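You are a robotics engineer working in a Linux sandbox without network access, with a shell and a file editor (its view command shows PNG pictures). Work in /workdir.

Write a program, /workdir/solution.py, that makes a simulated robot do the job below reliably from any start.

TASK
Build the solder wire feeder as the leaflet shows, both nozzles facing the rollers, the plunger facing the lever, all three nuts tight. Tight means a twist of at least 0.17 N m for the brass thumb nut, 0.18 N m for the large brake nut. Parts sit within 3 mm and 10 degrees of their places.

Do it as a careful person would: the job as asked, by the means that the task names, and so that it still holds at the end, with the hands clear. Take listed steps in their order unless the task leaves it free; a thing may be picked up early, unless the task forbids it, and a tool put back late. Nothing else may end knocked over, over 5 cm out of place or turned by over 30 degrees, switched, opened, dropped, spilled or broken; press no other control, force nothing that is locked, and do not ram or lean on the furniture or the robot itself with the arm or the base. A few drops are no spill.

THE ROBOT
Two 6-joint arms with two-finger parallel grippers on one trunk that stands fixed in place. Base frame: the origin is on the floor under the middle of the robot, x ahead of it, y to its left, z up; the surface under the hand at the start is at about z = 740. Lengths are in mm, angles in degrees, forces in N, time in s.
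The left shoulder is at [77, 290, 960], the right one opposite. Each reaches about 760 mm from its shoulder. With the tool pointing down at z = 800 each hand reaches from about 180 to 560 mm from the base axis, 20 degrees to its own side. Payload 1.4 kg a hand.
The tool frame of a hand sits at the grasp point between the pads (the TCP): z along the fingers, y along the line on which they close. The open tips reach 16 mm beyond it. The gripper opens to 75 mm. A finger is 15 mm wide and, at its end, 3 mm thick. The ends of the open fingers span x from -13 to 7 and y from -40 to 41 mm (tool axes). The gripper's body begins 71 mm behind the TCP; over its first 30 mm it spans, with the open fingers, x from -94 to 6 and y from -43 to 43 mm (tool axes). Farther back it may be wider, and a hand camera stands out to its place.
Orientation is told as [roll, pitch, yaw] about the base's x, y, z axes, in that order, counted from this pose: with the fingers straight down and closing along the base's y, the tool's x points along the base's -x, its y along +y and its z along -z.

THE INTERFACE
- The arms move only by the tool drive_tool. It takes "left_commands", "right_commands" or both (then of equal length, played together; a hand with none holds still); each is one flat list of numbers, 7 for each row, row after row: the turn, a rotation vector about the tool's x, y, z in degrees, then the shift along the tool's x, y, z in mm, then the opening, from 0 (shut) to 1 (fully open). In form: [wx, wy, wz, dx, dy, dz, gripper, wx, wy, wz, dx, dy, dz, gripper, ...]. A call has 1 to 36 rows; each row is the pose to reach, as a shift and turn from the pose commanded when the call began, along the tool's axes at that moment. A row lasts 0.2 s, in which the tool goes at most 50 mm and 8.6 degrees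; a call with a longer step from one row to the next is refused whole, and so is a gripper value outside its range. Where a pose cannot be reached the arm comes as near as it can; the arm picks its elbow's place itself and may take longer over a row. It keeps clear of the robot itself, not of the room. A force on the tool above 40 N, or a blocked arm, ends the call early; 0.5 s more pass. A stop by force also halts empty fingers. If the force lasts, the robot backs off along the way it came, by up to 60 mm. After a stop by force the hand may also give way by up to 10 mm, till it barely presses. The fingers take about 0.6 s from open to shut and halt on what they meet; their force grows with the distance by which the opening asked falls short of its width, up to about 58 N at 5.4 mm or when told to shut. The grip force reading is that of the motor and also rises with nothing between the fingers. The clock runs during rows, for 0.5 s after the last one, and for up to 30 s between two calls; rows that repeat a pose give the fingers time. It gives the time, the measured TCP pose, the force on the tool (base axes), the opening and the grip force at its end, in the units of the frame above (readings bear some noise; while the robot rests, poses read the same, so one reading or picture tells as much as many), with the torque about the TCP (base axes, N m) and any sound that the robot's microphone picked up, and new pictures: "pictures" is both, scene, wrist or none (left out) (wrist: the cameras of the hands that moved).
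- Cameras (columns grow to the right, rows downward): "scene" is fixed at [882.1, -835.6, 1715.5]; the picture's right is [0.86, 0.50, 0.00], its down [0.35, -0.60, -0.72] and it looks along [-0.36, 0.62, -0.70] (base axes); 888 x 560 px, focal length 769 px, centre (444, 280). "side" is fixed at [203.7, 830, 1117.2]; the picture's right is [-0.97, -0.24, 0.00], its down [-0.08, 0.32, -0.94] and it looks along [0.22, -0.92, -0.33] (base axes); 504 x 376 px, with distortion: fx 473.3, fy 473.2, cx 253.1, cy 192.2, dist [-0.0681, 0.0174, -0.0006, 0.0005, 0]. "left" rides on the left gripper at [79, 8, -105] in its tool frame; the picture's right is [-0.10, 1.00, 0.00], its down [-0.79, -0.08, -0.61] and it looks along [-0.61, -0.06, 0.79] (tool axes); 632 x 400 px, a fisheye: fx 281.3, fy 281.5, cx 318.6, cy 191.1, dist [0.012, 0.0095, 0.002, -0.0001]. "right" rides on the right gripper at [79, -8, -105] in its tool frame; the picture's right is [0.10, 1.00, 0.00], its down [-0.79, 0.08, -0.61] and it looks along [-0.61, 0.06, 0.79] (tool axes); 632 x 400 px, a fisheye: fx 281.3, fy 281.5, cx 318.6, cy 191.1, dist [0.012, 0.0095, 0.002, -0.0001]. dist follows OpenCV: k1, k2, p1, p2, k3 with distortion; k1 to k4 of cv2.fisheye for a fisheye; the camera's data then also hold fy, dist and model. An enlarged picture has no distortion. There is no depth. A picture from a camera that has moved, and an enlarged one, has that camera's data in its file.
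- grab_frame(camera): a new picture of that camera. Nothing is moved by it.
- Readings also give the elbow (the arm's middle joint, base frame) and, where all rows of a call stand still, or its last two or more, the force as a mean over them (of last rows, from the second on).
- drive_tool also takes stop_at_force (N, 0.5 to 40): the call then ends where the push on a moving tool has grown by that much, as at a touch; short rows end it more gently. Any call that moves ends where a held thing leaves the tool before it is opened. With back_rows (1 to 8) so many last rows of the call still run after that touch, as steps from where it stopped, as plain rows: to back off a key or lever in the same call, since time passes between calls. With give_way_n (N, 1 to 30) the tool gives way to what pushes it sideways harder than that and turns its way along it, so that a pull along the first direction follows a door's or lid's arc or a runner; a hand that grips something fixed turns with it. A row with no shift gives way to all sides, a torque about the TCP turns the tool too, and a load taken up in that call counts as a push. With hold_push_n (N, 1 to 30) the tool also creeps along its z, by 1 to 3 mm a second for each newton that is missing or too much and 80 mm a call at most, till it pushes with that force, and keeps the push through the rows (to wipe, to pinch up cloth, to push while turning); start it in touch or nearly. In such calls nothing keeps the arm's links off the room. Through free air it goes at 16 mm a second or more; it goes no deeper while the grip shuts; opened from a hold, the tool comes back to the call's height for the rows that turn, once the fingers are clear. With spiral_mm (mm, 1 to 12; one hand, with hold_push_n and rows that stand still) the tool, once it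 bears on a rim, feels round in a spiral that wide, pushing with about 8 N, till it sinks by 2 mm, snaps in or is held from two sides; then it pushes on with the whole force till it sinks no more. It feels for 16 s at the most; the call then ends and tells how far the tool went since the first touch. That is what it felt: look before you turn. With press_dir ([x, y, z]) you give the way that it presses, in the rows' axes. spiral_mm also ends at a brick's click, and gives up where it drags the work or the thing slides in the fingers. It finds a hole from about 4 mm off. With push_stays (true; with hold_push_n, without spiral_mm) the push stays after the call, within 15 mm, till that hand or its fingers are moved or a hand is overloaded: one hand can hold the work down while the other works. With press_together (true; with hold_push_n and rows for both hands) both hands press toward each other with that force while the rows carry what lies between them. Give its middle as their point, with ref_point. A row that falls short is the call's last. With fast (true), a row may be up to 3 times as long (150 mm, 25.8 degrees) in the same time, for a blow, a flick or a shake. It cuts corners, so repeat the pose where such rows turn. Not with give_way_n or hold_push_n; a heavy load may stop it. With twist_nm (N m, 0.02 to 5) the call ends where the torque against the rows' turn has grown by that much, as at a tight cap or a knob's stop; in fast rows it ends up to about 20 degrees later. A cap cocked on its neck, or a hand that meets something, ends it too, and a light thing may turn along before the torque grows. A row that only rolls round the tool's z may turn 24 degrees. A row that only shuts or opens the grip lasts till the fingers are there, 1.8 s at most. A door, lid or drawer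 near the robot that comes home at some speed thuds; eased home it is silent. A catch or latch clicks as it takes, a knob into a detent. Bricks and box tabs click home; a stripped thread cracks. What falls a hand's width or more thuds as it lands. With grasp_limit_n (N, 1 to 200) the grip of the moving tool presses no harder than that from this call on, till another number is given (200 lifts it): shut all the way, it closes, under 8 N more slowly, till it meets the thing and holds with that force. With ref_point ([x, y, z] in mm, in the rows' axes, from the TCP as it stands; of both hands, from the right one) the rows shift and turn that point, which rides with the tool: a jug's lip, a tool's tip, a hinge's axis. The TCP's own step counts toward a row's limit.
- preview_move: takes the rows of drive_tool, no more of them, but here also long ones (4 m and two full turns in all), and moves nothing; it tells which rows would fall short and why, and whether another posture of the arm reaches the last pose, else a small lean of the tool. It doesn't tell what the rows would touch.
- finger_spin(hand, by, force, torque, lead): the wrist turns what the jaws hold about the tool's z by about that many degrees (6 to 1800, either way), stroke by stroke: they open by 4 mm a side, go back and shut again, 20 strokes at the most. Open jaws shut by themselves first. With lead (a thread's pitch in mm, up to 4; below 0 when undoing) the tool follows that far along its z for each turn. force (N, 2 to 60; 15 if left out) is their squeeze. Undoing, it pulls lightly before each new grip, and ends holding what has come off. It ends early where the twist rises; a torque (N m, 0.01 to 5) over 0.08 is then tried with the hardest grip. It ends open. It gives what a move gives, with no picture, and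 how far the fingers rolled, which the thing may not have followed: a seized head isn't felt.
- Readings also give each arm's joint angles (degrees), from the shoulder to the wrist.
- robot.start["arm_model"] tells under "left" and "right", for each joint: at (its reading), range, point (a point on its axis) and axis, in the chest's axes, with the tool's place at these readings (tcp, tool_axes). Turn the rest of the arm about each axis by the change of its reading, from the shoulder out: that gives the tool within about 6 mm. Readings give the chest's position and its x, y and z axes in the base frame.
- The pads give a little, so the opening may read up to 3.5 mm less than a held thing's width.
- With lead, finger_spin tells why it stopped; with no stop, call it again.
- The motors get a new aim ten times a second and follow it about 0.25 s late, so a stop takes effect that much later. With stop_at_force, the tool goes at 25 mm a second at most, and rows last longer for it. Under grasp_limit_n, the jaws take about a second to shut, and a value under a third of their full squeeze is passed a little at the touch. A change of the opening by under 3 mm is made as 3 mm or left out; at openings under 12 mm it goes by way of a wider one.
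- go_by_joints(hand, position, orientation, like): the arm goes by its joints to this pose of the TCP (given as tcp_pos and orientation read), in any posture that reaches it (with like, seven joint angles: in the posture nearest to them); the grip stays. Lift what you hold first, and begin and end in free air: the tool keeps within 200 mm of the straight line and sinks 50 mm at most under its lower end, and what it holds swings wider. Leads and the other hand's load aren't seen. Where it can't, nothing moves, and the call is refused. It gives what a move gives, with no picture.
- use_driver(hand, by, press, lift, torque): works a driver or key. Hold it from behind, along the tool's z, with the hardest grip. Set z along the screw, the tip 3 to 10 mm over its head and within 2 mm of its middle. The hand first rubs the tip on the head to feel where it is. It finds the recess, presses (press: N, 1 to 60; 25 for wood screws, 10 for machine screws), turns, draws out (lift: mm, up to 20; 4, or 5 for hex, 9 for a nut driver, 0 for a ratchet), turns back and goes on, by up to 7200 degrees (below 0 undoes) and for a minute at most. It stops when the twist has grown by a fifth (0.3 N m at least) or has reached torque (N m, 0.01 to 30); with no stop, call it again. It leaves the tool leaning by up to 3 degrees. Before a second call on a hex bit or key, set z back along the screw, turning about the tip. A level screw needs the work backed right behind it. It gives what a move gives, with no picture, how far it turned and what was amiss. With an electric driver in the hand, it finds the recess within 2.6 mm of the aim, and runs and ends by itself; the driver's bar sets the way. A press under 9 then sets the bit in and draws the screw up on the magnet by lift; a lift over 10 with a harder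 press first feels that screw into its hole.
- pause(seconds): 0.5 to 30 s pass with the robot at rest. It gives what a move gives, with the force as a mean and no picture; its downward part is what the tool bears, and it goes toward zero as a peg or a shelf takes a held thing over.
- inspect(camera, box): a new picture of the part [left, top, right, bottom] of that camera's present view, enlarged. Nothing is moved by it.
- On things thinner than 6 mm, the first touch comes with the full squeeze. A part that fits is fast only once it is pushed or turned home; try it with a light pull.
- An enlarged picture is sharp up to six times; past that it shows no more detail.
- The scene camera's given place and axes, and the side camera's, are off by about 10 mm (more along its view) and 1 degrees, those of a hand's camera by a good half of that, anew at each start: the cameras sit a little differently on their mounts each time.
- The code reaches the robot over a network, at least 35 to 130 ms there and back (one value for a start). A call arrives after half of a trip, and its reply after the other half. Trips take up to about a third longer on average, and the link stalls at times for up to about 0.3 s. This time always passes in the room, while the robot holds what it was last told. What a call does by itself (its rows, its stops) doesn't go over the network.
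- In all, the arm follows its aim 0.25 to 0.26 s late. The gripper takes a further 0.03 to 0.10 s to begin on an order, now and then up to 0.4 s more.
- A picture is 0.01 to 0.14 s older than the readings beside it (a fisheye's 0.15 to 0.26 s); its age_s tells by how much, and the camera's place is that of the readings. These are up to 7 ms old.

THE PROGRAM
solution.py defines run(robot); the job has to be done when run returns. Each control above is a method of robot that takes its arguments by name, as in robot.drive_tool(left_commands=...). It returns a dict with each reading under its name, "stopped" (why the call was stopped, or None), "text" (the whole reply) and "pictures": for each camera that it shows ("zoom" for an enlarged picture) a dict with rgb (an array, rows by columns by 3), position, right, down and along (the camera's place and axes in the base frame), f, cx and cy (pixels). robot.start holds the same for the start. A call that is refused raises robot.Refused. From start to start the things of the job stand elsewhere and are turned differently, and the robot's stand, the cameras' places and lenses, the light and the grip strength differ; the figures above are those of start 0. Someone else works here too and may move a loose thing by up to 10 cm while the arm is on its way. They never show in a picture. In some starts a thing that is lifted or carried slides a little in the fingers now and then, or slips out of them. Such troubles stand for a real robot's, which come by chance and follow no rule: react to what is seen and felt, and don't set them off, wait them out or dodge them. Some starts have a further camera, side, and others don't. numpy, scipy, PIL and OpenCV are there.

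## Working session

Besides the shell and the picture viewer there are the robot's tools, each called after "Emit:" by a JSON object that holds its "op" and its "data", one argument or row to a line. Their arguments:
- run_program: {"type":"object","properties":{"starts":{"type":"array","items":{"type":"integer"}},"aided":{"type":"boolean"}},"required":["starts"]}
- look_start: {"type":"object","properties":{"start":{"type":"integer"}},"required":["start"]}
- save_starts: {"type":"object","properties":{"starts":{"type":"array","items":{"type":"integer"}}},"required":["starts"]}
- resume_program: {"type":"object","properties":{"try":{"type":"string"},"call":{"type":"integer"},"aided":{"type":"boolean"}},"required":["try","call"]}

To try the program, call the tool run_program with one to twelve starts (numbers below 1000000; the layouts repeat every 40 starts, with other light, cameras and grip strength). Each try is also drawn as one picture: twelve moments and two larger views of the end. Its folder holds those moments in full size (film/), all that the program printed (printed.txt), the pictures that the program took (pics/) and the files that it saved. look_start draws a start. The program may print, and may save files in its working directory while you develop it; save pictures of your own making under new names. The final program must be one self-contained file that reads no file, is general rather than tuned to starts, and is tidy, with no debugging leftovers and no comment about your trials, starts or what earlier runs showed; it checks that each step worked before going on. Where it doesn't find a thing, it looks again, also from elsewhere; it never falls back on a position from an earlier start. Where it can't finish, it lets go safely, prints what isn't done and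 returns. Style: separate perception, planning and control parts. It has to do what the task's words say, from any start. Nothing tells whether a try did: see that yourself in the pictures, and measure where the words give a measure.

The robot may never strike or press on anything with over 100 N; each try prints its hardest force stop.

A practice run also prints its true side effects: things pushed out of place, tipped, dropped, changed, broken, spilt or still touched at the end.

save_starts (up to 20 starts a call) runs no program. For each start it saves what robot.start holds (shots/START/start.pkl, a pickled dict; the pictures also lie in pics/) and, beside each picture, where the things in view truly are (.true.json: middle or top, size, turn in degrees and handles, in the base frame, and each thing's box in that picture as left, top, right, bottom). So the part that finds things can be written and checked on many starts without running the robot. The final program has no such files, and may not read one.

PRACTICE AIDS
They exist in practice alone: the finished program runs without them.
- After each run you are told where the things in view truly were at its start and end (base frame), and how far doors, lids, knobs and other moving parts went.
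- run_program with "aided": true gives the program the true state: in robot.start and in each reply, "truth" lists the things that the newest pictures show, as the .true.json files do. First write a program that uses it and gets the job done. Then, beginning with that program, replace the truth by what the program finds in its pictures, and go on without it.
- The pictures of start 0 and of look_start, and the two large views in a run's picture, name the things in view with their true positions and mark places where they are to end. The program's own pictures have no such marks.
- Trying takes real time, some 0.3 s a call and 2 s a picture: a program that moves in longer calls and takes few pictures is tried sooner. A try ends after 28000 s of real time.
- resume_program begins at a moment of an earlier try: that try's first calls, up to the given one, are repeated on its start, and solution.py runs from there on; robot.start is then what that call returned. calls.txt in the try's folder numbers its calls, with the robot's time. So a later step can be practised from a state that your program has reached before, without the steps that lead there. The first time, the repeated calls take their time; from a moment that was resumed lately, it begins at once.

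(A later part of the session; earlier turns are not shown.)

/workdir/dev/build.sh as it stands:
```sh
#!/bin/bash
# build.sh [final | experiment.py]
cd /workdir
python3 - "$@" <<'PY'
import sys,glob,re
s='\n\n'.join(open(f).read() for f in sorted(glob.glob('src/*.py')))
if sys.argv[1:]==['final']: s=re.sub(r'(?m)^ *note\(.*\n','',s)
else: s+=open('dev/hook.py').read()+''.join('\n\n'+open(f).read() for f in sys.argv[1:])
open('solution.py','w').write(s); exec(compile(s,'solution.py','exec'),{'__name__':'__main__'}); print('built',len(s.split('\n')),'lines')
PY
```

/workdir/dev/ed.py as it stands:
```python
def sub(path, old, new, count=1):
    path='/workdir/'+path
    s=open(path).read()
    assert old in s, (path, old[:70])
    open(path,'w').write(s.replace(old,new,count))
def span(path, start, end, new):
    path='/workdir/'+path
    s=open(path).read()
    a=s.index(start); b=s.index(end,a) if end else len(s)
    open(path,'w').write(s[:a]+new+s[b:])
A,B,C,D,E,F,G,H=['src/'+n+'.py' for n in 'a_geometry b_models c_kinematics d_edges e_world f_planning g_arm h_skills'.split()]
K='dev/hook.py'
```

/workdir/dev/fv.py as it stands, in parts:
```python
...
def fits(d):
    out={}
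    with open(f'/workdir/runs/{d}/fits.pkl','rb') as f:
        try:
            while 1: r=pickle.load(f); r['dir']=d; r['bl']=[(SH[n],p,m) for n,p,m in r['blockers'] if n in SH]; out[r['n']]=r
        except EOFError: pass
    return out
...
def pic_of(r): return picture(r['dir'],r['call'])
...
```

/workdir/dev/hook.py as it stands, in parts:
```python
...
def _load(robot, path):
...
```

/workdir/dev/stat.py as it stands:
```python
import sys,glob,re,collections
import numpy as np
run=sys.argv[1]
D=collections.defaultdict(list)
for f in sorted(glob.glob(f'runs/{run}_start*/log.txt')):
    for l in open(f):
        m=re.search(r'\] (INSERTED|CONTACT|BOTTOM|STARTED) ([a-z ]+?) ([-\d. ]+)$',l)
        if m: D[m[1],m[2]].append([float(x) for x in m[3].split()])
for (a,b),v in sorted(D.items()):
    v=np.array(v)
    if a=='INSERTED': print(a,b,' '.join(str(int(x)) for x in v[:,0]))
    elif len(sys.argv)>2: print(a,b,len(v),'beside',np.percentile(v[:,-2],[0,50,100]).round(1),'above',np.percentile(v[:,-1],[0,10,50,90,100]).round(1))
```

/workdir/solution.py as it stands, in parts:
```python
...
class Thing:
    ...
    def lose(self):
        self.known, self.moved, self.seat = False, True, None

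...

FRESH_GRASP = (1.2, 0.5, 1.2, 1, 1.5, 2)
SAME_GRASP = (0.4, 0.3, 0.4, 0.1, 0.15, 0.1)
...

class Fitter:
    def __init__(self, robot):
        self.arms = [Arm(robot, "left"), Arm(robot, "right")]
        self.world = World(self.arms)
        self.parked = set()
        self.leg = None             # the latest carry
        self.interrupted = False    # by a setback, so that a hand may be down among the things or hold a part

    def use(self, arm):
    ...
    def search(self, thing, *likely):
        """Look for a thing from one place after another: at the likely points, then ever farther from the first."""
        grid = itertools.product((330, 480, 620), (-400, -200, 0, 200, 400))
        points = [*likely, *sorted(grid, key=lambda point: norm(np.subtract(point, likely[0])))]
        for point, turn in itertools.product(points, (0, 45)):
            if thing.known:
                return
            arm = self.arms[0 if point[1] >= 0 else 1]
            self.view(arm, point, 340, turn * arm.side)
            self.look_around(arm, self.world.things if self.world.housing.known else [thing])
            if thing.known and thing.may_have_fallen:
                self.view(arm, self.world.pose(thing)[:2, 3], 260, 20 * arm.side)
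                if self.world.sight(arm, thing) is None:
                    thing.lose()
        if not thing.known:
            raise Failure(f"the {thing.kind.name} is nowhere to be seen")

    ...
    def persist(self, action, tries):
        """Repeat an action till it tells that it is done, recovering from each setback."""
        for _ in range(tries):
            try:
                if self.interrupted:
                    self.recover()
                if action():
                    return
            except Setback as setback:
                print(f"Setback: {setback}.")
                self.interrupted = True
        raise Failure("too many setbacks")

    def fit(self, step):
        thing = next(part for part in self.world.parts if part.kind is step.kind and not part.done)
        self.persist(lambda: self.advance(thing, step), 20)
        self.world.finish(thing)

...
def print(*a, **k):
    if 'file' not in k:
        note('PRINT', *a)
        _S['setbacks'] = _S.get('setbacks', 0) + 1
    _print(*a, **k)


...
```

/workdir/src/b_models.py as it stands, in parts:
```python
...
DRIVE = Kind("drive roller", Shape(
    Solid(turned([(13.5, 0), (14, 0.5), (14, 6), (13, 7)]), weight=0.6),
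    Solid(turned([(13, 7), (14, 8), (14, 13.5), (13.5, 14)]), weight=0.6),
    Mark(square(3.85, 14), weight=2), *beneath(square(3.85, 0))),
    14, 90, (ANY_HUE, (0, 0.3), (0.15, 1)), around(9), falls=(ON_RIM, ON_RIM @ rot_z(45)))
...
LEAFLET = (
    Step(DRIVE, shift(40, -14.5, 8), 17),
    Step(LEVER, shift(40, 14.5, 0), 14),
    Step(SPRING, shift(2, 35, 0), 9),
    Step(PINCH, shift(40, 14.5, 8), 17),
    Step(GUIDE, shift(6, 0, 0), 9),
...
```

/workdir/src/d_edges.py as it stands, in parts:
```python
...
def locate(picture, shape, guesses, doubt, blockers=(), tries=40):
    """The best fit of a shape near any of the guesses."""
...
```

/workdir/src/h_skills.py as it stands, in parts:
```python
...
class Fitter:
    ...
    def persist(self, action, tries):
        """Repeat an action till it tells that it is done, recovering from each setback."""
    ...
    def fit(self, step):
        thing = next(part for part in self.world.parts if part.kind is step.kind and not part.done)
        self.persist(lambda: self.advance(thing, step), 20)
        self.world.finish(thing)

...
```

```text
truly, at the end (base frame, mm): feeder housing middle [372.0, -44.0, 787.0], turned -75.0 degrees; drive roller middle [368.0, -87.0, 789.0], turned -74.0 degrees; pinch lever middle [397.0, -79.0, 786.0], turned -75.0 degrees; pinch roller middle [396.0, -79.0, 789.0], turned -62.0 degrees; spring block middle [404.0, -38.0, 784.0], turned -75.0 degrees; wire guide middle [375.0, -55.0, 785.0], turned -75.0 degrees; wire guide middle [390.0, -111.0, 785.0], turned 106.0 degrees; spacer sleeve middle [417.0, -142.0, 787.0], turned -63.0 degrees; spacer sleeve middle [349.0, -26.0, 787.0], turned -40.0 degrees; amber roller cover middle [383.0, -83.0, 803.0], turned -76.0 degrees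; brake disc middle [455.0, 271.0, 748.0], turned -102.0 degrees; small solder spool middle [567.0, 318.0, 760.0], turned -102.0 degrees; pressure collar middle [441.0, 203.0, 749.0], turned -102.0 degrees; brass thumb nut middle [550.0, 236.0, 751.0], turned 78.0 degrees; brass thumb nut middle [349.0, -26.0, 819.0], turned -76.0 degrees; large brake nut middle [469.0, 340.0, 751.0], turned 78.0 degrees
Setback: the left arm was stopped on its way.
Traceback (most recent call last):
  File "solution.py", line 2093, in run
    (experiment if 'experiment' in globals() else _run)(_Robot(robot))
    ~~~~~~~~~~~~~~~~~~~~~~~~~~~~~~~~~~~~~~~~~~~~~~~~~~~^^^^^^^^^^^^^^^
  File "solution.py", line 1953, in run
    fitter.fit(step)
    ~~~~~~~~~~^^^^^^
  File "solution.py", line 2077, in _fit_step
    return _fit(self, step)
  File "solution.py", line 1939, in fit
    self.persist(lambda: self.advance(thing, step), 20)
    ~~~~~~~~~~~~^^^^^^^^^^^^^^^^^^^^^^^^^^^^^^^^^^^^^^^
  File "solution.py", line 1930, in persist
    if action():
       ~~~~~~^^
  File "solution.py", line 1939, in <lambda>
    self.persist(lambda: self.advance(thing, step), 20)
                         ~~~~~~~~~~~~^^^^^^^^^^^^^
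  File "solution.py", line 1907, in advance
    self.screw_down(thing, step)
    ~~~~~~~~~~~~~~~^^^^^^^^^^^^^
  File "solution.py", line 1862, in screw_down
    snug = self.turn(arm, pose, tool, 0, stroke.span, 21, free=False, rest=0, twist_nm=SNUG)
                                                                                       ^^^^
NameError: name 'SNUG' is not defined

start 231: the program crashed; ended at 608 s after 389 calls; force stops 0; side effects: none; picture: runs/027_start231/film.png
truly, at the start (base frame, mm): feeder housing middle [318.0, 33.0, 787.0], turned 25.0 degrees; drive roller middle [382.0, -227.0, 751.0], turned -63.0 degrees; pinch lever middle [501.0, -206.0, 756.0], turned -63.0 degrees; pinch roller middle [409.0, -280.0, 751.0], turned -63.0 degrees; spring block middle [551.0, -310.0, 754.0], turned -63.0 degrees; wire guide middle [441.0, -203.0, 755.0], turned 27.0 degrees; wire guide middle [472.0, -266.0, 755.0], turned 27.0 degrees; spacer sleeve middle [436.0, -334.0, 757.0], turned -63.0 degrees; spacer sleeve middle [456.0, -374.0, 757.0], turned -63.0 degrees; amber roller cover middle [575.0, 14.0, 754.0], turned -97.0 degrees; brake disc middle [346.0, 291.0, 748.0], turned -81.0 degrees; small solder spool middle [435.0, 373.0, 760.0], turned -81.0 degrees; pressure collar middle [357.0, 222.0, 749.0], turned -81.0 degrees; brass thumb nut middle [447.0, 291.0, 751.0], turned 99.0 degrees; brass thumb nut middle [456.0, 232.0, 751.0], turned 99.0 degrees; large brake nut middle [336.0, 360.0, 751.0], turned 99.0 degrees
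truly, at the end (base frame, mm): feeder housing middle [318.0, 32.0, 787.0], turned 25.0 degrees; drive roller middle [360.0, 36.0, 789.0], turned -64.0 degrees; pinch lever middle [349.0, 62.0, 786.0], turned 25.0 degrees; pinch roller middle [349.0, 62.0, 789.0], turned 31.0 degrees; spring block middle [307.0, 63.0, 784.0], turned 25.0 degrees; wire guide middle [328.0, 37.0, 785.0], turned 25.0 degrees; wire guide middle [380.0, 61.0, 785.0], turned -155.0 degrees; spacer sleeve middle [303.0, 6.0, 787.0], turned 3.0 degrees; spacer sleeve middle [407.0, 94.0, 787.0], turned -131.0 degrees; amber roller cover middle [356.0, 50.0, 803.0], turned -155.0 degrees; brake disc middle [346.0, 291.0, 748.0], turned -81.0 degrees; small solder spool middle [435.0, 373.0, 760.0], turned -81.0 degrees; pressure collar middle [357.0, 222.0, 749.0], turned -81.0 degrees; brass thumb nut middle [447.0, 291.0, 751.0], turned 99.0 degrees; brass thumb nut middle [304.0, 6.0, 819.0], turned -45.0 degrees; large brake nut middle [336.0, 360.0, 751.0], turned 99.0 degrees
Setback: the wire guide does not lie as expected.
Setback: the spacer sleeve is not where it was.
Setback: the left arm was stopped on its way.
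Traceback (most recent call last):
  File "solution.py", line 2093, in run
    (experiment if 'experiment' in globals() else _run)(_Robot(robot))
    ~~~~~~~~~~~~~~~~~~~~~~~~~~~~~~~~~~~~~~~~~~~~~~~~~~~^^^^^^^^^^^^^^^
  File "solution.py", line 1953, in run
    fitter.fit(step)
    ~~~~~~~~~~^^^^^^
  File "solution.py", line 2077, in _fit_step
    return _fit(self, step)
  File "solution.py", line 1939, in fit
    self.persist(lambda: self.advance(thing, step), 20)
    ~~~~~~~~~~~~^^^^^^^^^^^^^^^^^^^^^^^^^^^^^^^^^^^^^^^
  File "solution.py", line 1930, in persist
    if action():
       ~~~~~~^^
  File "solution.py", line 1939, in <lambda>
    self.persist(lambda: self.advance(thing, step), 20)
                         ~~~~~~~~~~~~^^^^^^^^^^^^^
  File "solution.py", line 1907, in advance
    self.screw_down(thing, step)
    ~~~~~~~~~~~~~~~^^^^^^^^^^^^^
  File "solution.py", line 1862, in screw_down
    snug = self.turn(arm, pose, tool, 0, stroke.span, 21, free=False, rest=0, twist_nm=SNUG)
                                                                                       ^^^^
NameError: name 'SNUG' is not defined

start 232: the program crashed; ended at 676 s after 381 calls; force stops 0; side effects: none; picture: runs/027_start232/film.png
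truly, at the start (base frame, mm): feeder housing middle [433.0, -83.0, 787.0], turned 180.0 degrees; drive roller middle [372.0, -328.0, 751.0], turned -94.0 degrees; pinch lever middle [485.0, -370.0, 756.0], turned -94.0 degrees; pinch roller middle [368.0, -387.0, 751.0], turned -94.0 degrees; spring block middle [475.0, -485.0, 754.0], turned -94.0 degrees; wire guide middle [434.0, -337.0, 755.0], turned -4.0 degrees; wire guide middle [429.0, -407.0, 755.0], turned -4.0 degrees; spacer sleeve middle [364.0, -447.0, 757.0], turned -94.0 degrees; spacer sleeve middle [361.0, -492.0, 757.0], turned -94.0 degrees; amber roller cover middle [622.0, -107.0, 754.0], turned -90.0 degrees; brake disc middle [508.0, 206.0, 748.0], turned -117.0 degrees; small solder spool middle [628.0, 223.0, 760.0], turned -117.0 degrees; pressure collar middle [477.0, 144.0, 749.0], turned -117.0 degrees; brass thumb nut middle [591.0, 148.0, 751.0], turned 63.0 degrees; brass thumb nut middle [564.0, 95.0, 751.0], turned 63.0 degrees; large brake nut middle [540.0, 269.0, 751.0], turned 63.0 degrees
truly, at the end (base frame, mm): feeder housing middle [466.0, -212.0, 792.0], turned 129.0 degrees; drive roller middle [452.0, -171.0, 792.0], turned -141.0 degrees; pinch lever middle [430.0, -190.0, 790.0], turned -50.0 degrees; pinch roller middle [430.0, -191.0, 793.0], turned -46.0 degrees; spring block middle [440.0, -231.0, 789.0], turned 129.0 degrees; wire guide middle [422.0, -159.0, 788.0], turned -51.0 degrees; wire guide middle [459.0, -204.0, 789.0], turned 129.0 degrees; spacer sleeve middle [385.0, -142.0, 789.0], turned -81.0 degrees; spacer sleeve middle [495.0, -219.0, 792.0], turned -86.0 degrees; amber roller cover middle [441.0, -180.0, 807.0], turned 129.0 degrees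; brake disc middle [509.0, 206.0, 748.0], turned -117.0 degrees; small solder spool middle [628.0, 223.0, 760.0], turned -117.0 degrees; pressure collar middle [477.0, 144.0, 749.0], turned -117.0 degrees; brass thumb nut middle [495.0, -218.0, 824.0], turned -69.0 degrees; brass thumb nut middle [564.0, 95.0, 751.0], turned 63.0 degrees; large brake nut middle [540.0, 269.0, 751.0], turned 63.0 degrees
Setback: the wire guide has slipped.
Setback: the right arm was stopped on its way.
Traceback (most recent call last):
  File "solution.py", line 2093, in run
    (experiment if 'experiment' in globals() else _run)(_Robot(robot))
    ~~~~~~~~~~~~~~~~~~~~~~~~~~~~~~~~~~~~~~~~~~~~~~~~~~~^^^^^^^^^^^^^^^
  File "solution.py", line 1953, in run
    fitter.fit(step)
    ~~~~~~~~~~^^^^^^
  File "solution.py", line 2077, in _fit_step
    return _fit(self, step)
  File "solution.py", line 1939, in fit
    self.persist(lambda: self.advance(thing, step), 20)
    ~~~~~~~~~~~~^^^^^^^^^^^^^^^^^^^^^^^^^^^^^^^^^^^^^^^
  File "solution.py", line 1930, in persist
    if action():
       ~~~~~~^^
  File "solution.py", line 1939, in <lambda>
    self.persist(lambda: self.advance(thing, step), 20)
                         ~~~~~~~~~~~~^^^^^^^^^^^^^
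  File "solution.py", line 1907, in advance
    self.screw_down(thing, step)
    ~~~~~~~~~~~~~~~^^^^^^^^^^^^^
  File "solution.py", line 1862, in screw_down
    snug = self.turn(arm, pose, tool, 0, stroke.span, 21, free=False, rest=0, twist_nm=SNUG)
                                                                                       ^^^^
NameError: name 'SNUG' is not defined

start 233: the program crashed; ended at 523 s after 336 calls; force stops 0; side effects: none; picture: runs/027_start233/film.png
truly, at the start (base frame, mm): feeder housing middle [394.0, 52.0, 787.0], turned -60.0 degrees; drive roller middle [413.0, -147.0, 751.0], turned -100.0 degrees; pinch lever middle [521.0, -201.0, 756.0], turned -100.0 degrees; pinch roller middle [402.0, -206.0, 751.0], turned -100.0 degrees; spring block middle [498.0, -314.0, 754.0], turned -100.0 degrees; wire guide middle [474.0, -163.0, 755.0], turned -10.0 degrees; wire guide middle [462.0, -232.0, 755.0], turned -10.0 degrees; spacer sleeve middle [392.0, -265.0, 757.0], turned -100.0 degrees; spacer sleeve middle [384.0, -309.0, 757.0], turned -100.0 degrees; amber roller cover middle [580.0, 72.0, 754.0], turned -104.0 degrees; brake disc middle [342.0, 379.0, 748.0], turned -73.0 degrees; small solder spool middle [418.0, 473.0, 760.0], turned -73.0 degrees; pressure collar middle [363.0, 312.0, 749.0], turned -73.0 degrees; brass thumb nut middle [442.0, 394.0, 751.0], turned 107.0 degrees; brass thumb nut middle [460.0, 337.0, 751.0], turned 107.0 degrees; large brake nut middle [322.0, 446.0, 751.0], turned 107.0 degrees
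truly, at the end (base frame, mm): feeder housing middle [393.0, 52.0, 787.0], turned -60.0 degrees; drive roller middle [401.0, 10.0, 789.0], turned -60.0 degrees; pinch lever middle [425.0, 24.0, 786.0], turned -59.0 degrees; pinch roller middle [425.0, 25.0, 789.0], turned -79.0 degrees; spring block middle [422.0, 66.0, 784.0], turned -60.0 degrees; wire guide middle [399.0, 42.0, 785.0], turned -60.0 degrees; wire guide middle [428.0, -8.0, 785.0], turned 120.0 degrees; spacer sleeve middle [463.0, -30.0, 787.0], turned -79.0 degrees; spacer sleeve middle [366.0, 64.0, 787.0], turned -50.0 degrees; amber roller cover middle [413.0, 17.0, 803.0], turned -60.0 degrees; brake disc middle [342.0, 379.0, 748.0], turned -73.0 degrees; small solder spool middle [418.0, 473.0, 760.0], turned -73.0 degrees; pressure collar middle [363.0, 312.0, 749.0], turned -73.0 degrees; brass thumb nut middle [442.0, 394.0, 751.0], turned 107.0 degrees; brass thumb nut middle [365.0, 63.0, 819.0], turned -58.0 degrees; large brake nut middle [322.0, 446.0, 751.0], turned 107.0 degrees
Setback: the left arm was stopped on its way.
Traceback (most recent call last):
  File "solution.py", line 2093, in run
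    (experiment if 'experiment' in globals() else _run)(_Robot(robot))
    ~~~~~~~~~~~~~~~~~~~~~~~~~~~~~~~~~~~~~~~~~~~~~~~~~~~^^^^^^^^^^^^^^^
  File "solution.py", line 1953, in run
    fitter.fit(step)
    ~~~~~~~~~~^^^^^^
  File "solution.py", line 2077, in _fit_step
    return _fit(self, step)
  File "solution.py", line 1939, in fit
    self.persist(lambda: self.advance(thing, step), 20)
    ~~~~~~~~~~~~^^^^^^^^^^^^^^^^^^^^^^^^^^^^^^^^^^^^^^^
  File "solution.py", line 1930, in persist
    if action():
       ~~~~~~^^
  File "solution.py", line 1939, in <lambda>
    self.persist(lambda: self.advance(thing, step), 20)
                         ~~~~~~~~~~~~^^^^^^^^^^^^^
  File "solution.py", line 1907, in advance
    self.screw_down(thing, step)
    ~~~~~~~~~~~~~~~^^^^^^^^^^^^^
  File "solution.py", line 1862, in screw_down
    snug = self.turn(arm, pose, tool, 0, stroke.span, 21, free=False, rest=0, twist_nm=SNUG)
                                                                                       ^^^^
NameError: name 'SNUG' is not defined

start 234: the program crashed; ended at 640 s after 404 calls; force stops 0; side effects: none; picture: runs/027_start234/film.png
truly, at the start (base frame, mm): feeder housing middle [284.0, -65.0, 787.0], turned 38.0 degrees; drive roller middle [365.0, -326.0, 751.0], turned -76.0 degrees; pinch lever middle [486.0, -332.0, 756.0], turned -76.0 degrees; pinch roller middle [380.0, -384.0, 751.0], turned -76.0 degrees; spring block middle [512.0, -444.0, 754.0], turned -76.0 degrees; wire guide middle [428.0, -315.0, 755.0], turned 14.0 degrees; wire guide middle [445.0, -383.0, 755.0], turned 14.0 degrees; spacer sleeve middle [394.0, -442.0, 757.0], turned -76.0 degrees; spacer sleeve middle [405.0, -486.0, 757.0], turned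 -76.0 degrees; amber roller cover middle [526.0, -83.0, 754.0], turned -119.0 degrees; brake disc middle [353.0, 199.0, 748.0], turned -86.0 degrees; small solder spool middle [447.0, 274.0, 760.0], turned -86.0 degrees; pressure collar middle [358.0, 129.0, 749.0], turned -86.0 degrees; brass thumb nut middle [454.0, 192.0, 751.0], turned 94.0 degrees; brass thumb nut middle [458.0, 132.0, 751.0], turned 94.0 degrees; large brake nut middle [348.0, 269.0, 751.0], turned 94.0 degrees
truly, at the end (base frame, mm): feeder housing middle [284.0, -70.0, 787.0], turned 38.0 degrees; drive roller middle [324.0, -57.0, 789.0], turned -52.0 degrees; pinch lever middle [306.0, -35.0, 786.0], turned 39.0 degrees; pinch roller middle [306.0, -35.0, 789.0], turned 48.0 degrees; spring block middle [265.0, -44.0, 784.0], turned 38.0 degrees; wire guide middle [292.0, -63.0, 785.0], turned 38.0 degrees; wire guide middle [338.0, -27.0, 785.0], turned -142.0 degrees; spacer sleeve middle [356.0, 9.0, 787.0], turned 7.0 degrees; spacer sleeve middle [276.0, -100.0, 787.0], turned 5.0 degrees; amber roller cover middle [315.0, -45.0, 803.0], turned -142.0 degrees; brake disc middle [353.0, 199.0, 748.0], turned -86.0 degrees; small solder spool middle [447.0, 274.0, 760.0], turned -86.0 degrees; pressure collar middle [358.0, 129.0, 749.0], turned -86.0 degrees; brass thumb nut middle [276.0, -99.0, 819.0], turned -57.0 degrees; brass thumb nut middle [458.0, 132.0, 751.0], turned 94.0 degrees; large brake nut middle [348.0, 269.0, 751.0], turned 94.0 degrees
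Setback: the spring block does not lie as expected.
Setback: the left arm was stopped on its way.
Traceback (most recent call last):
  File "solution.py", line 2093, in run
    (experiment if 'experiment' in globals() else _run)(_Robot(robot))
    ~~~~~~~~~~~~~~~~~~~~~~~~~~~~~~~~~~~~~~~~~~~~~~~~~~~^^^^^^^^^^^^^^^
  File "solution.py", line 1953, in run
    fitter.fit(step)
    ~~~~~~~~~~^^^^^^
  File "solution.py", line 2077, in _fit_step
    return _fit(self, step)
  File "solution.py", line 1939, in fit
    self.persist(lambda: self.advance(thing, step), 20)
    ~~~~~~~~~~~~^^^^^^^^^^^^^^^^^^^^^^^^^^^^^^^^^^^^^^^
  File "solution.py", line 1930, in persist
    if action():
       ~~~~~~^^
  File "solution.py", line 1939, in <lambda>
    self.persist(lambda: self.advance(thing, step), 20)
                         ~~~~~~~~~~~~^^^^^^^^^^^^^
  File "solution.py", line 1907, in advance
    self.screw_down(thing, step)
    ~~~~~~~~~~~~~~~^^^^^^^^^^^^^
  File "solution.py", line 1862, in screw_down
    snug = self.turn(arm, pose, tool, 0, stroke.span, 21, free=False, rest=0, twist_nm=SNUG)
                                                                                       ^^^^
NameError: name 'SNUG' is not defined

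start 235: the program crashed; ended at 605 s after 381 calls; force stops 0; side effects: none; picture: runs/027_start235/film.png
truly, at the start (base frame, mm): feeder housing middle [429.0, -128.0, 787.0], turned 26.0 degrees; drive roller middle [477.0, -305.0, 751.0], turned -101.0 degrees; pinch lever middle [583.0, -362.0, 756.0], turned -101.0 degrees; pinch roller middle [465.0, -364.0, 751.0], turned -101.0 degrees; spring block middle [559.0, -474.0, 754.0], turned -101.0 degrees; wire guide middle [537.0, -322.0, 755.0], turned -11.0 degrees; wire guide middle [524.0, -391.0, 755.0], turned -11.0 degrees; spacer sleeve middle [453.0, -422.0, 757.0], turned -101.0 degrees; spacer sleeve middle [444.0, -467.0, 757.0], turned -101.0 degrees; amber roller cover middle [620.0, -154.0, 754.0], turned -95.0 degrees; brake disc middle [362.0, 179.0, 748.0], turned -79.0 degrees; small solder spool middle [448.0, 265.0, 760.0], turned -79.0 degrees; pressure collar middle [375.0, 111.0, 749.0], turned -79.0 degrees; brass thumb nut middle [463.0, 183.0, 751.0], turned 101.0 degrees; brass thumb nut middle [474.0, 124.0, 751.0], turned 101.0 degrees; large brake nut middle [349.0, 248.0, 751.0], turned 101.0 degrees
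truly, at the end (base frame, mm): feeder housing middle [429.0, -128.0, 787.0], turned 26.0 degrees; drive roller middle [472.0, -123.0, 789.0], turned -64.0 degrees; pinch lever middle [459.0, -97.0, 786.0], turned -153.0 degrees; pinch roller middle [459.0, -98.0, 789.0], turned 5.0 degrees; spring block middle [417.0, -98.0, 784.0], turned 26.0 degrees; wire guide middle [491.0, -97.0, 785.0], turned -153.0 degrees; wire guide middle [439.0, -123.0, 785.0], turned 27.0 degrees; spacer sleeve middle [416.0, -155.0, 787.0], turned -65.0 degrees; spacer sleeve middle [516.0, -65.0, 787.0], turned -55.0 degrees; amber roller cover middle [466.0, -109.0, 803.0], turned -154.0 degrees; brake disc middle [362.0, 179.0, 748.0], turned -79.0 degrees; small solder spool middle [448.0, 265.0, 760.0], turned -79.0 degrees; pressure collar middle [375.0, 111.0, 749.0], turned -79.0 degrees; brass thumb nut middle [463.0, 183.0, 751.0], turned 101.0 degrees; brass thumb nut middle [416.0, -155.0, 819.0], turned 26.0 degrees; large brake nut middle [349.0, 248.0, 751.0], turned 101.0 degrees
Setback: the right arm was stopped on its way.
Traceback (most recent call last):
  File "solution.py", line 2093, in run
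    (experiment if 'experiment' in globals() else _run)(_Robot(robot))
    ~~~~~~~~~~~~~~~~~~~~~~~~~~~~~~~~~~~~~~~~~~~~~~~~~~~^^^^^^^^^^^^^^^
  File "solution.py", line 1953, in run
    fitter.fit(step)
    ~~~~~~~~~~^^^^^^
  File "solution.py", line 2077, in _fit_step
    return _fit(self, step)
  File "solution.py", line 1939, in fit
    self.persist(lambda: self.advance(thing, step), 20)
    ~~~~~~~~~~~~^^^^^^^^^^^^^^^^^^^^^^^^^^^^^^^^^^^^^^^
  File "solution.py", line 1930, in persist
    if action():
       ~~~~~~^^
  File "solution.py", line 1939, in <lambda>
    self.persist(lambda: self.advance(thing, step), 20)
                         ~~~~~~~~~~~~^^^^^^^^^^^^^
  File "solution.py", line 1907, in advance
    self.screw_down(thing, step)
    ~~~~~~~~~~~~~~~^^^^^^^^^^^^^
  File "solution.py", line 1862, in screw_down
    snug = self.turn(arm, pose, tool, 0, stroke.span, 21, free=False, rest=0, twist_nm=SNUG)
                                                                                       ^^^^
NameError: name 'SNUG' is not defined
```

```bash
cd /workdir/dev; cat > /tmp/e3.py <<'E'
from ed import *
span(H,'FRESH_GRASP =','class Fitter','''# How far a part may sit from where it is thought to in the fingers: along and about the tool's axes.
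FRESH_GRASP = (1.2, 0.5, 1.2, 1, 1.5, 2)
SAME_GRASP = (0.4, 0.3, 0.4, 0.1, 0.15, 0.1)
LIGHT_GRIP, FULL_GRIP = 25, 200     # limits of the squeeze, N
SNUG, TIGHT = 0.15, 0.45            # twist readings, N m; TIGHT leaves room for the joints' friction over the 0.18 asked


''')
sub(H,'''                thing.lose()
        self.interrupted = False
''','''                thing.lose()
''')
sub(H,'''                if action():
                    return
            except Setback as setback:
                print(f"Setback: {setback}.")
                self.interrupted = True
''','''                self.interrupted = True
                done, self.interrupted = action(), False
                if done:
                    return
            except Setback as setback:
                print(f"Setback: {setback}.")
''')
sub(H,'''# by a setback, so that a hand may be down among the things or hold a part''','''# the latest action broke off, so a hand may be down among the things or shut''')
sub('dev/build.sh',"open('solution.py','w').write(s); exec(compile(s,'solution.py','exec'),{'__name__':'__main__'}); print('built',len(s.split('\\n')),'lines')",
'''open('solution.py','w').write(s); G={'__name__':'__main__'}; code=compile(s,'solution.py','exec'); exec(code,G); print('built',len(s.split('\\n')),'lines')
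import dis,builtins,ast,types
def walk(c):
    for i in dis.get_instructions(c):
        if i.opname=='LOAD_GLOBAL' and i.argval not in G and not hasattr(builtins,i.argval) and i.argval!='experiment': print('UNDEFINED',i.argval,c.co_name)
    for k in c.co_consts:
        if isinstance(k,types.CodeType): walk(k)
walk(code)
t=ast.parse(s); have={n.attr for n in ast.walk(t) if isinstance(n,ast.Attribute) and isinstance(n.ctx,ast.Store)}
for v in G.values():
    if isinstance(v,type): have|=set(dir(v))|set(getattr(v,'__annotations__',()))
for n in ast.walk(t):
    if isinstance(n,ast.Attribute) and ast.unparse(n.value).split('.')[-1] in ('self','arm','world','thing','part','leg','step','kind','fitter','stroke','grip','terrain') and n.attr not in have: print('NO ATTR',ast.unparse(n),n.lineno)''')
E
PYTHONPATH=. python3 /tmp/e3.py; cd ..; dev/build.sh; for s in 224 226 231 232 234; do echo == $s; grep -n -E "PRINT|found|stop [0-9]" runs/027_start$s/log.txt | awk -F'[][ ]' '$2>70' | cut -d: -f2- | cut -c1-150 | head -9; done; python3 dev/stat.py 027 | cut -c1-170 | tail -16
```

```text
built 2099 lines
== 224
[277 433s 852r] PRINT Setback: the cover does not lie as expected.
[325 511s 982r] PRINT Setback: the brass nut did not come up in the fingers.
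[330 518s 998r] found brass nut [517.37 139.93 743.72] [0. 0. 1.] 0.92 155 199
[371 594s 1109r] PRINT Setback: the right arm was stopped on its way.
== 226
[117 207s 404r] PRINT Setback: the spring block is not where it was.
[122 215s 421r] found spring block [ 501.88 -363.35  742.71] [ 0. -0.  1.] 0.89 211 237
[363 597s 1111r] PRINT Setback: the brass nut has slid in the fingers.
[371 614s 1138r] found brass nut [473.62 231.43 743.27] [-0.  0.  1.] 0.90 148 199
[407 676s 1218r] PRINT Setback: the left arm was stopped on its way.
== 231
[72 115s 274r] found cover [583.56   7.93 750.95] [-0. -0.  1.] 1.00 424 426
[226 347s 701r] PRINT Setback: the wire guide does not lie as expected.
[286 436s 888r] PRINT Setback: the spacer sleeve is not where it was.
[291 445s 913r] found spacer sleeve [ 489.29 -316.54  741.44] [-0.    0.02  1.  ] 1.00 121 121
[386 599s 1156r] PRINT Setback: the left arm was stopped on its way.
== 232
[184 330s 616r] PRINT Setback: the wire guide has slipped.
[190 347s 641r] found wire guide [257.9  -25.22 740.62] [0.01 0.   1.  ] 0.97 212 227
[378 666s 1182r] PRINT Setback: the right arm was stopped on its way.
== 234
[80 143s 305r] found drive roller [ 348.55 -340.08  741.14] [0.   0.01 1.  ] 0.68 177 300
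[152 240s 500r] PRINT Setback: the spring block does not lie as expected.
[401 629s 1218r] PRINT Setback: the left arm was stopped on its way.
INSERTED brass nut 1 1 1 1 1 2 2 1 1 2 1 2
INSERTED cover 1 1 1 1 1 1 1 1 1 1 1 1
INSERTED drive roller 1 1 1 1 1 1 1 1 1 1 1 1
INSERTED pinch lever 1 1 1 1 1 1 1 1 1 1 3 1
INSERTED pinch roller 1 1 2 1 1 1 1 1 1 1 1 1
INSERTED spacer sleeve 1 1 1 1 1 2 1 1 1 2 1 1 1 1 1 1 1 1 1 1 1 1 1 1
INSERTED spring block 1 2 1 2 1 1 1 1 1 1 1 1
INSERTED wire guide 1 1 1 1 1 1 1 1 1 2 1 1 1 1 1 1 1 1 1 1 1 1 1 1
```

```bash
cd /workdir; dev/L 027 224 314 326 160 | grep -v "stops so far" | cut -c1-170; echo; dev/L 027 226 345 364 160 | grep -v "stops so far" | grep -v "fit#" | cut -c1-170; echo; dev/L 027 232 178 186 160 | grep -v "stops so far" | cut -c1-200; dev/L 027 234 60 82 | grep -E "found|DRIVE" | cut -c1-120
```

```text
[314] fit#165 sight BRASS_NUT s=0.94 n=206
[318] reached [-2.71 0.08 -1.21 -0. -0.58 -0.04]
[319] fit#166 sight BRASS_NUT s=0.96 n=217
[319] seen [-2.14 -1.16 -0.81 -0.01 -0.56 -0.03]
[324] closed [ 1.37 0.43 -0.15 -0.04 0.09 0.1 ] 23.70 [ 4.8 -0.8 0.9]
[325] TEXT drive_tool  | stop 6 (left hand): the held thing left the tool; 
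[325] PRINT Setback: the brass nut did not come up in the fingers.

[348] seated [ 0.87 -0.38 -0.2 -0.03 0.1 0.06] eye [-209.96 1.95 56.07]
[348] ===== step 9 brass nut checkpoint 348
[348] leg left w25 tilt10 tip[0. 0. 6.] final=True cost2.00 to[380. -20. 806.] q[10. 46. 89. 35. 91. 0.]->[46. 47. 73. 51. 90. -0.]
[352] reached [-1.76 0.42 -1.39 -0.01 -0.53 -0.17]
[353] seen [-2.19 0.33 -1.89 -0.01 -0.53 -0.17]
[355] closed [-1.52 -0.44 -0.67 0. -0.19 -0.07] 23.80 [ 4.6 -1.4 -0.1]
[357] grasp [ 1.39 -0.27 1.44 0.01 0.19 0.06]
[360] seat [-2.7 -0.32 19.04 -1.07 0.64 -0.3 ] slide [-0.18 -0.17 6.91 1.01 0.5 -0.25]
[363] PRINT Setback: the brass nut has slid in the fingers.

[179] reached [-0.18 -0.03 -0.5 0. -0.02 -0.17]
[180] fit#102 sight GUIDE s=0.90 n=260
[180] seen [-1.23 -0.47 0.66 -0.1 -0.02 -0.48]
[181] closed [-1.23 -0.47 0.66 -0.1 -0.02 -0.48] 10.90 [-1. 2.9 2.7]
[183] fit#103 sight_held GUIDE s=0.86 n=148
[183] grasp [-1.89 0.05 -0.06 0.03 0.4 0.01]
[184] TEXT drive_tool heard: thud | stop 7 (left hand): the held thing left the tool; 
[184] PRINT Setback: the wire guide has slipped.
[60] found wire guide [ 406.24 -330.79 740.52] [-0. 0.01 1. ] 0.85 148 196
[61] found spacer sleeve [ 375.87 -455.94 744.49] [-0.01 -0.02 1. ] 1.00 111 111
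[62] found spacer sleeve [ 386.24 -499.61 744.98] [-0.01 -0.02 1. ] 0.99 114 115
[68] found cover [521.29 -93.71 750.05] [-0. 0. 1.] 0.92 405 439
[70] fit#58 identify DRIVE s=0.70 n=14
[79] fit#59 identify DRIVE s=0.77 n=93
[80] fit#60 identify DRIVE s=0.68 n=177
[80] found drive roller [ 348.55 -340.08 741.14] [0. 0.01 1. ] 0.68 177 300
[82] fit#61 sight DRIVE s=0.94 n=382
```

```bash
cd /workdir; dev/L 027 234 40 82 | grep -E "identify DRIVE|found (drive|tray)" | cut -c1-120; cd dev; python3 fv.py 3 0.7 027_start234 59 60 61
```

```text
[51] found tray [ 428.12 -405.38 737.4 ] [-0.01 0.01 1. ] 0.94 319 341
[53] fit#39 identify DRIVE s=0.74 n=85
[54] fit#40 identify DRIVE s=0.68 n=175
[54] fit#41 identify DRIVE s=0.73 n=94
[70] fit#58 identify DRIVE s=0.70 n=14
[79] fit#59 identify DRIVE s=0.77 n=93
[80] fit#60 identify DRIVE s=0.68 n=177
[80] found drive roller [ 348.55 -340.08 741.14] [0. 0.01 1. ] 0.68 177 300
```

View /workdir/dev/m.png

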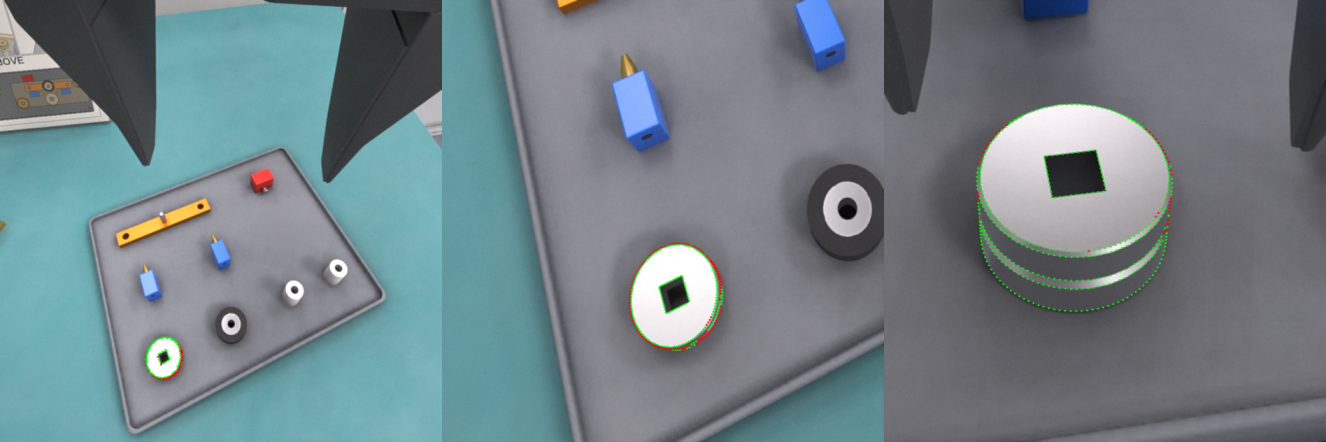

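```bash
cd /workdir/dev; cat > /tmp/e4.py <<'E'
from ed import *
sub(B,"(14, 6), (13, 7)]), weight=0.6)","(14, 6), (13, 7)]), weight=0.3)")
E
PYTHONPATH=. python3 /tmp/e4.py; cd ..; grep -E "step 9" runs/027_start230/log.txt; C=$(grep -E "step 9" runs/027_start230/log.txt | awk '{print $NF}'); cat > dev/x5.py <<E
def experiment(robot):
    f = _load(robot, '/workdir/runs/027_start230/ck$C.pkl')
    f.fit(LEAFLET[9])
    f.persist(f.withdraw, 4)
E
dev/build.sh dev/x5.py; cd dev; python3 - <<'E'
from fv import *
F=fits('027_start234')
for n in (40,60,61):
    r=F[n]; f=locate(pic_of(r),DRIVE.shape,r['guesses'],r['doubt'],r['bl'],r['tries']); print(n,f.support,f.count)
E
```

```text
[293 438s 920r] ===== step 9 brass nut checkpoint 293
built 2105 lines
40 0.6847826086956522 168
60 0.6860622462787552 168
61 0.9288625416821044 380
```

```bash
cd /workdir; sed -i 's/(14, 6), (13, 7)\]), weight=0.3)/(14, 6), (13, 7)]), weight=0.6)/' src/b_models.py; dev/build.sh dev/x5.py
```

```text
built 2105 lines
```

Emit:
{"op": "resume_program", "data": {
  "try": "027_start230",
  "call": 293
}}

```text
start 230: the program ran to its end; ended at 623 s after 93 calls; force stops 0; side effects: none; picture: runs/028_start230/film.png
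truly, at the start (base frame, mm): feeder housing middle [372.0, -64.0, 787.0], turned -72.0 degrees; drive roller middle [364.0, -262.0, 751.0], turned -90.0 degrees; pinch lever middle [480.0, -297.0, 756.0], turned -90.0 degrees; pinch roller middle [364.0, -322.0, 751.0], turned -90.0 degrees; spring block middle [478.0, -412.0, 754.0], turned -90.0 degrees; wire guide middle [427.0, -267.0, 755.0], turned 0.0 degrees; wire guide middle [427.0, -337.0, 755.0], turned 0.0 degrees; spacer sleeve middle [364.0, -382.0, 757.0], turned -90.0 degrees; spacer sleeve middle [365.0, -427.0, 757.0], turned -90.0 degrees; amber roller cover middle [513.0, -103.0, 754.0], turned -86.0 degrees; brake disc middle [455.0, 271.0, 748.0], turned -102.0 degrees; small solder spool middle [567.0, 318.0, 760.0], turned -102.0 degrees; pressure collar middle [441.0, 203.0, 749.0], turned -102.0 degrees; brass thumb nut middle [550.0, 236.0, 751.0], turned 78.0 degrees; brass thumb nut middle [538.0, 178.0, 751.0], turned 78.0 degrees; large brake nut middle [469.0, 340.0, 751.0], turned 78.0 degrees
truly, at the end (base frame, mm): feeder housing middle [372.0, -64.0, 787.0], turned -72.0 degrees; drive roller middle [370.0, -107.0, 789.0], turned -72.0 degrees; pinch lever middle [397.0, -98.0, 786.0], turned -72.0 degrees; pinch roller middle [397.0, -98.0, 789.0], turned -61.0 degrees; spring block middle [403.0, -56.0, 784.0], turned -72.0 degrees; wire guide middle [375.0, -75.0, 785.0], turned -72.0 degrees; wire guide middle [393.0, -130.0, 785.0], turned 108.0 degrees; spacer sleeve middle [422.0, -159.0, 787.0], turned -60.0 degrees; spacer sleeve middle [347.0, -47.0, 787.0], turned -34.0 degrees; amber roller cover middle [385.0, -104.0, 803.0], turned -72.0 degrees; brake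 disc middle [455.0, 271.0, 748.0], turned -102.0 degrees; small solder spool middle [567.0, 318.0, 760.0], turned -102.0 degrees; pressure collar middle [441.0, 203.0, 749.0], turned -102.0 degrees; brass thumb nut middle [550.0, 236.0, 751.0], turned 78.0 degrees; brass thumb nut middle [347.0, -47.0, 813.0], turned 15.0 degrees; large brake nut middle [469.0, 340.0, 751.0], turned 78.0 degrees
```

```bash
cd /workdir; grep -E "turned|tighten" runs/028_start230/log.txt | tail -8 | cut -c1-130; dev/build.sh; cp -r src src_028
```

```text
[352 552s 663r] turned 219.11 3.58 False [-0.1  -0.11  0.06] 23.60 [ 0.55  1.03 -1.18]
[356 562s 687r] turned 216.68 2.97 False [0.08 0.13 0.06] 23.60 [ 0.99  1.42 -1.34]
[361 573s 710r] turned 218.29 2.37 False [0.03 0.12 0.02] 24.00 [0.8  1.06 0.78]
[366 585s 729r] turned 216.92 1.76 False [-0.03 -0.07  0.01] 24.00 [ 1.25  1.73 -1.15]
[370 595s 747r] turned 218.22 1.16 False [-0.05 -0.03  0.04] 23.60 [ 0.39  1.04 -1.27]
[376 605s 762r] turned 109.49 0.55 True [ 0.    0.03 -0.35] 23.60 [-0.24  2.14  0.72]
[381 612s 770r] tighten 9.00 [0.14 0.1  0.52] [ 1.6 -4.2  1.8] 23.60
[381 612s 770r] turned 6.42 0.25 False [0.14 0.1  0.52] 23.60 [ 0.14  1.21 -0.35]
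built 2099 lines
```

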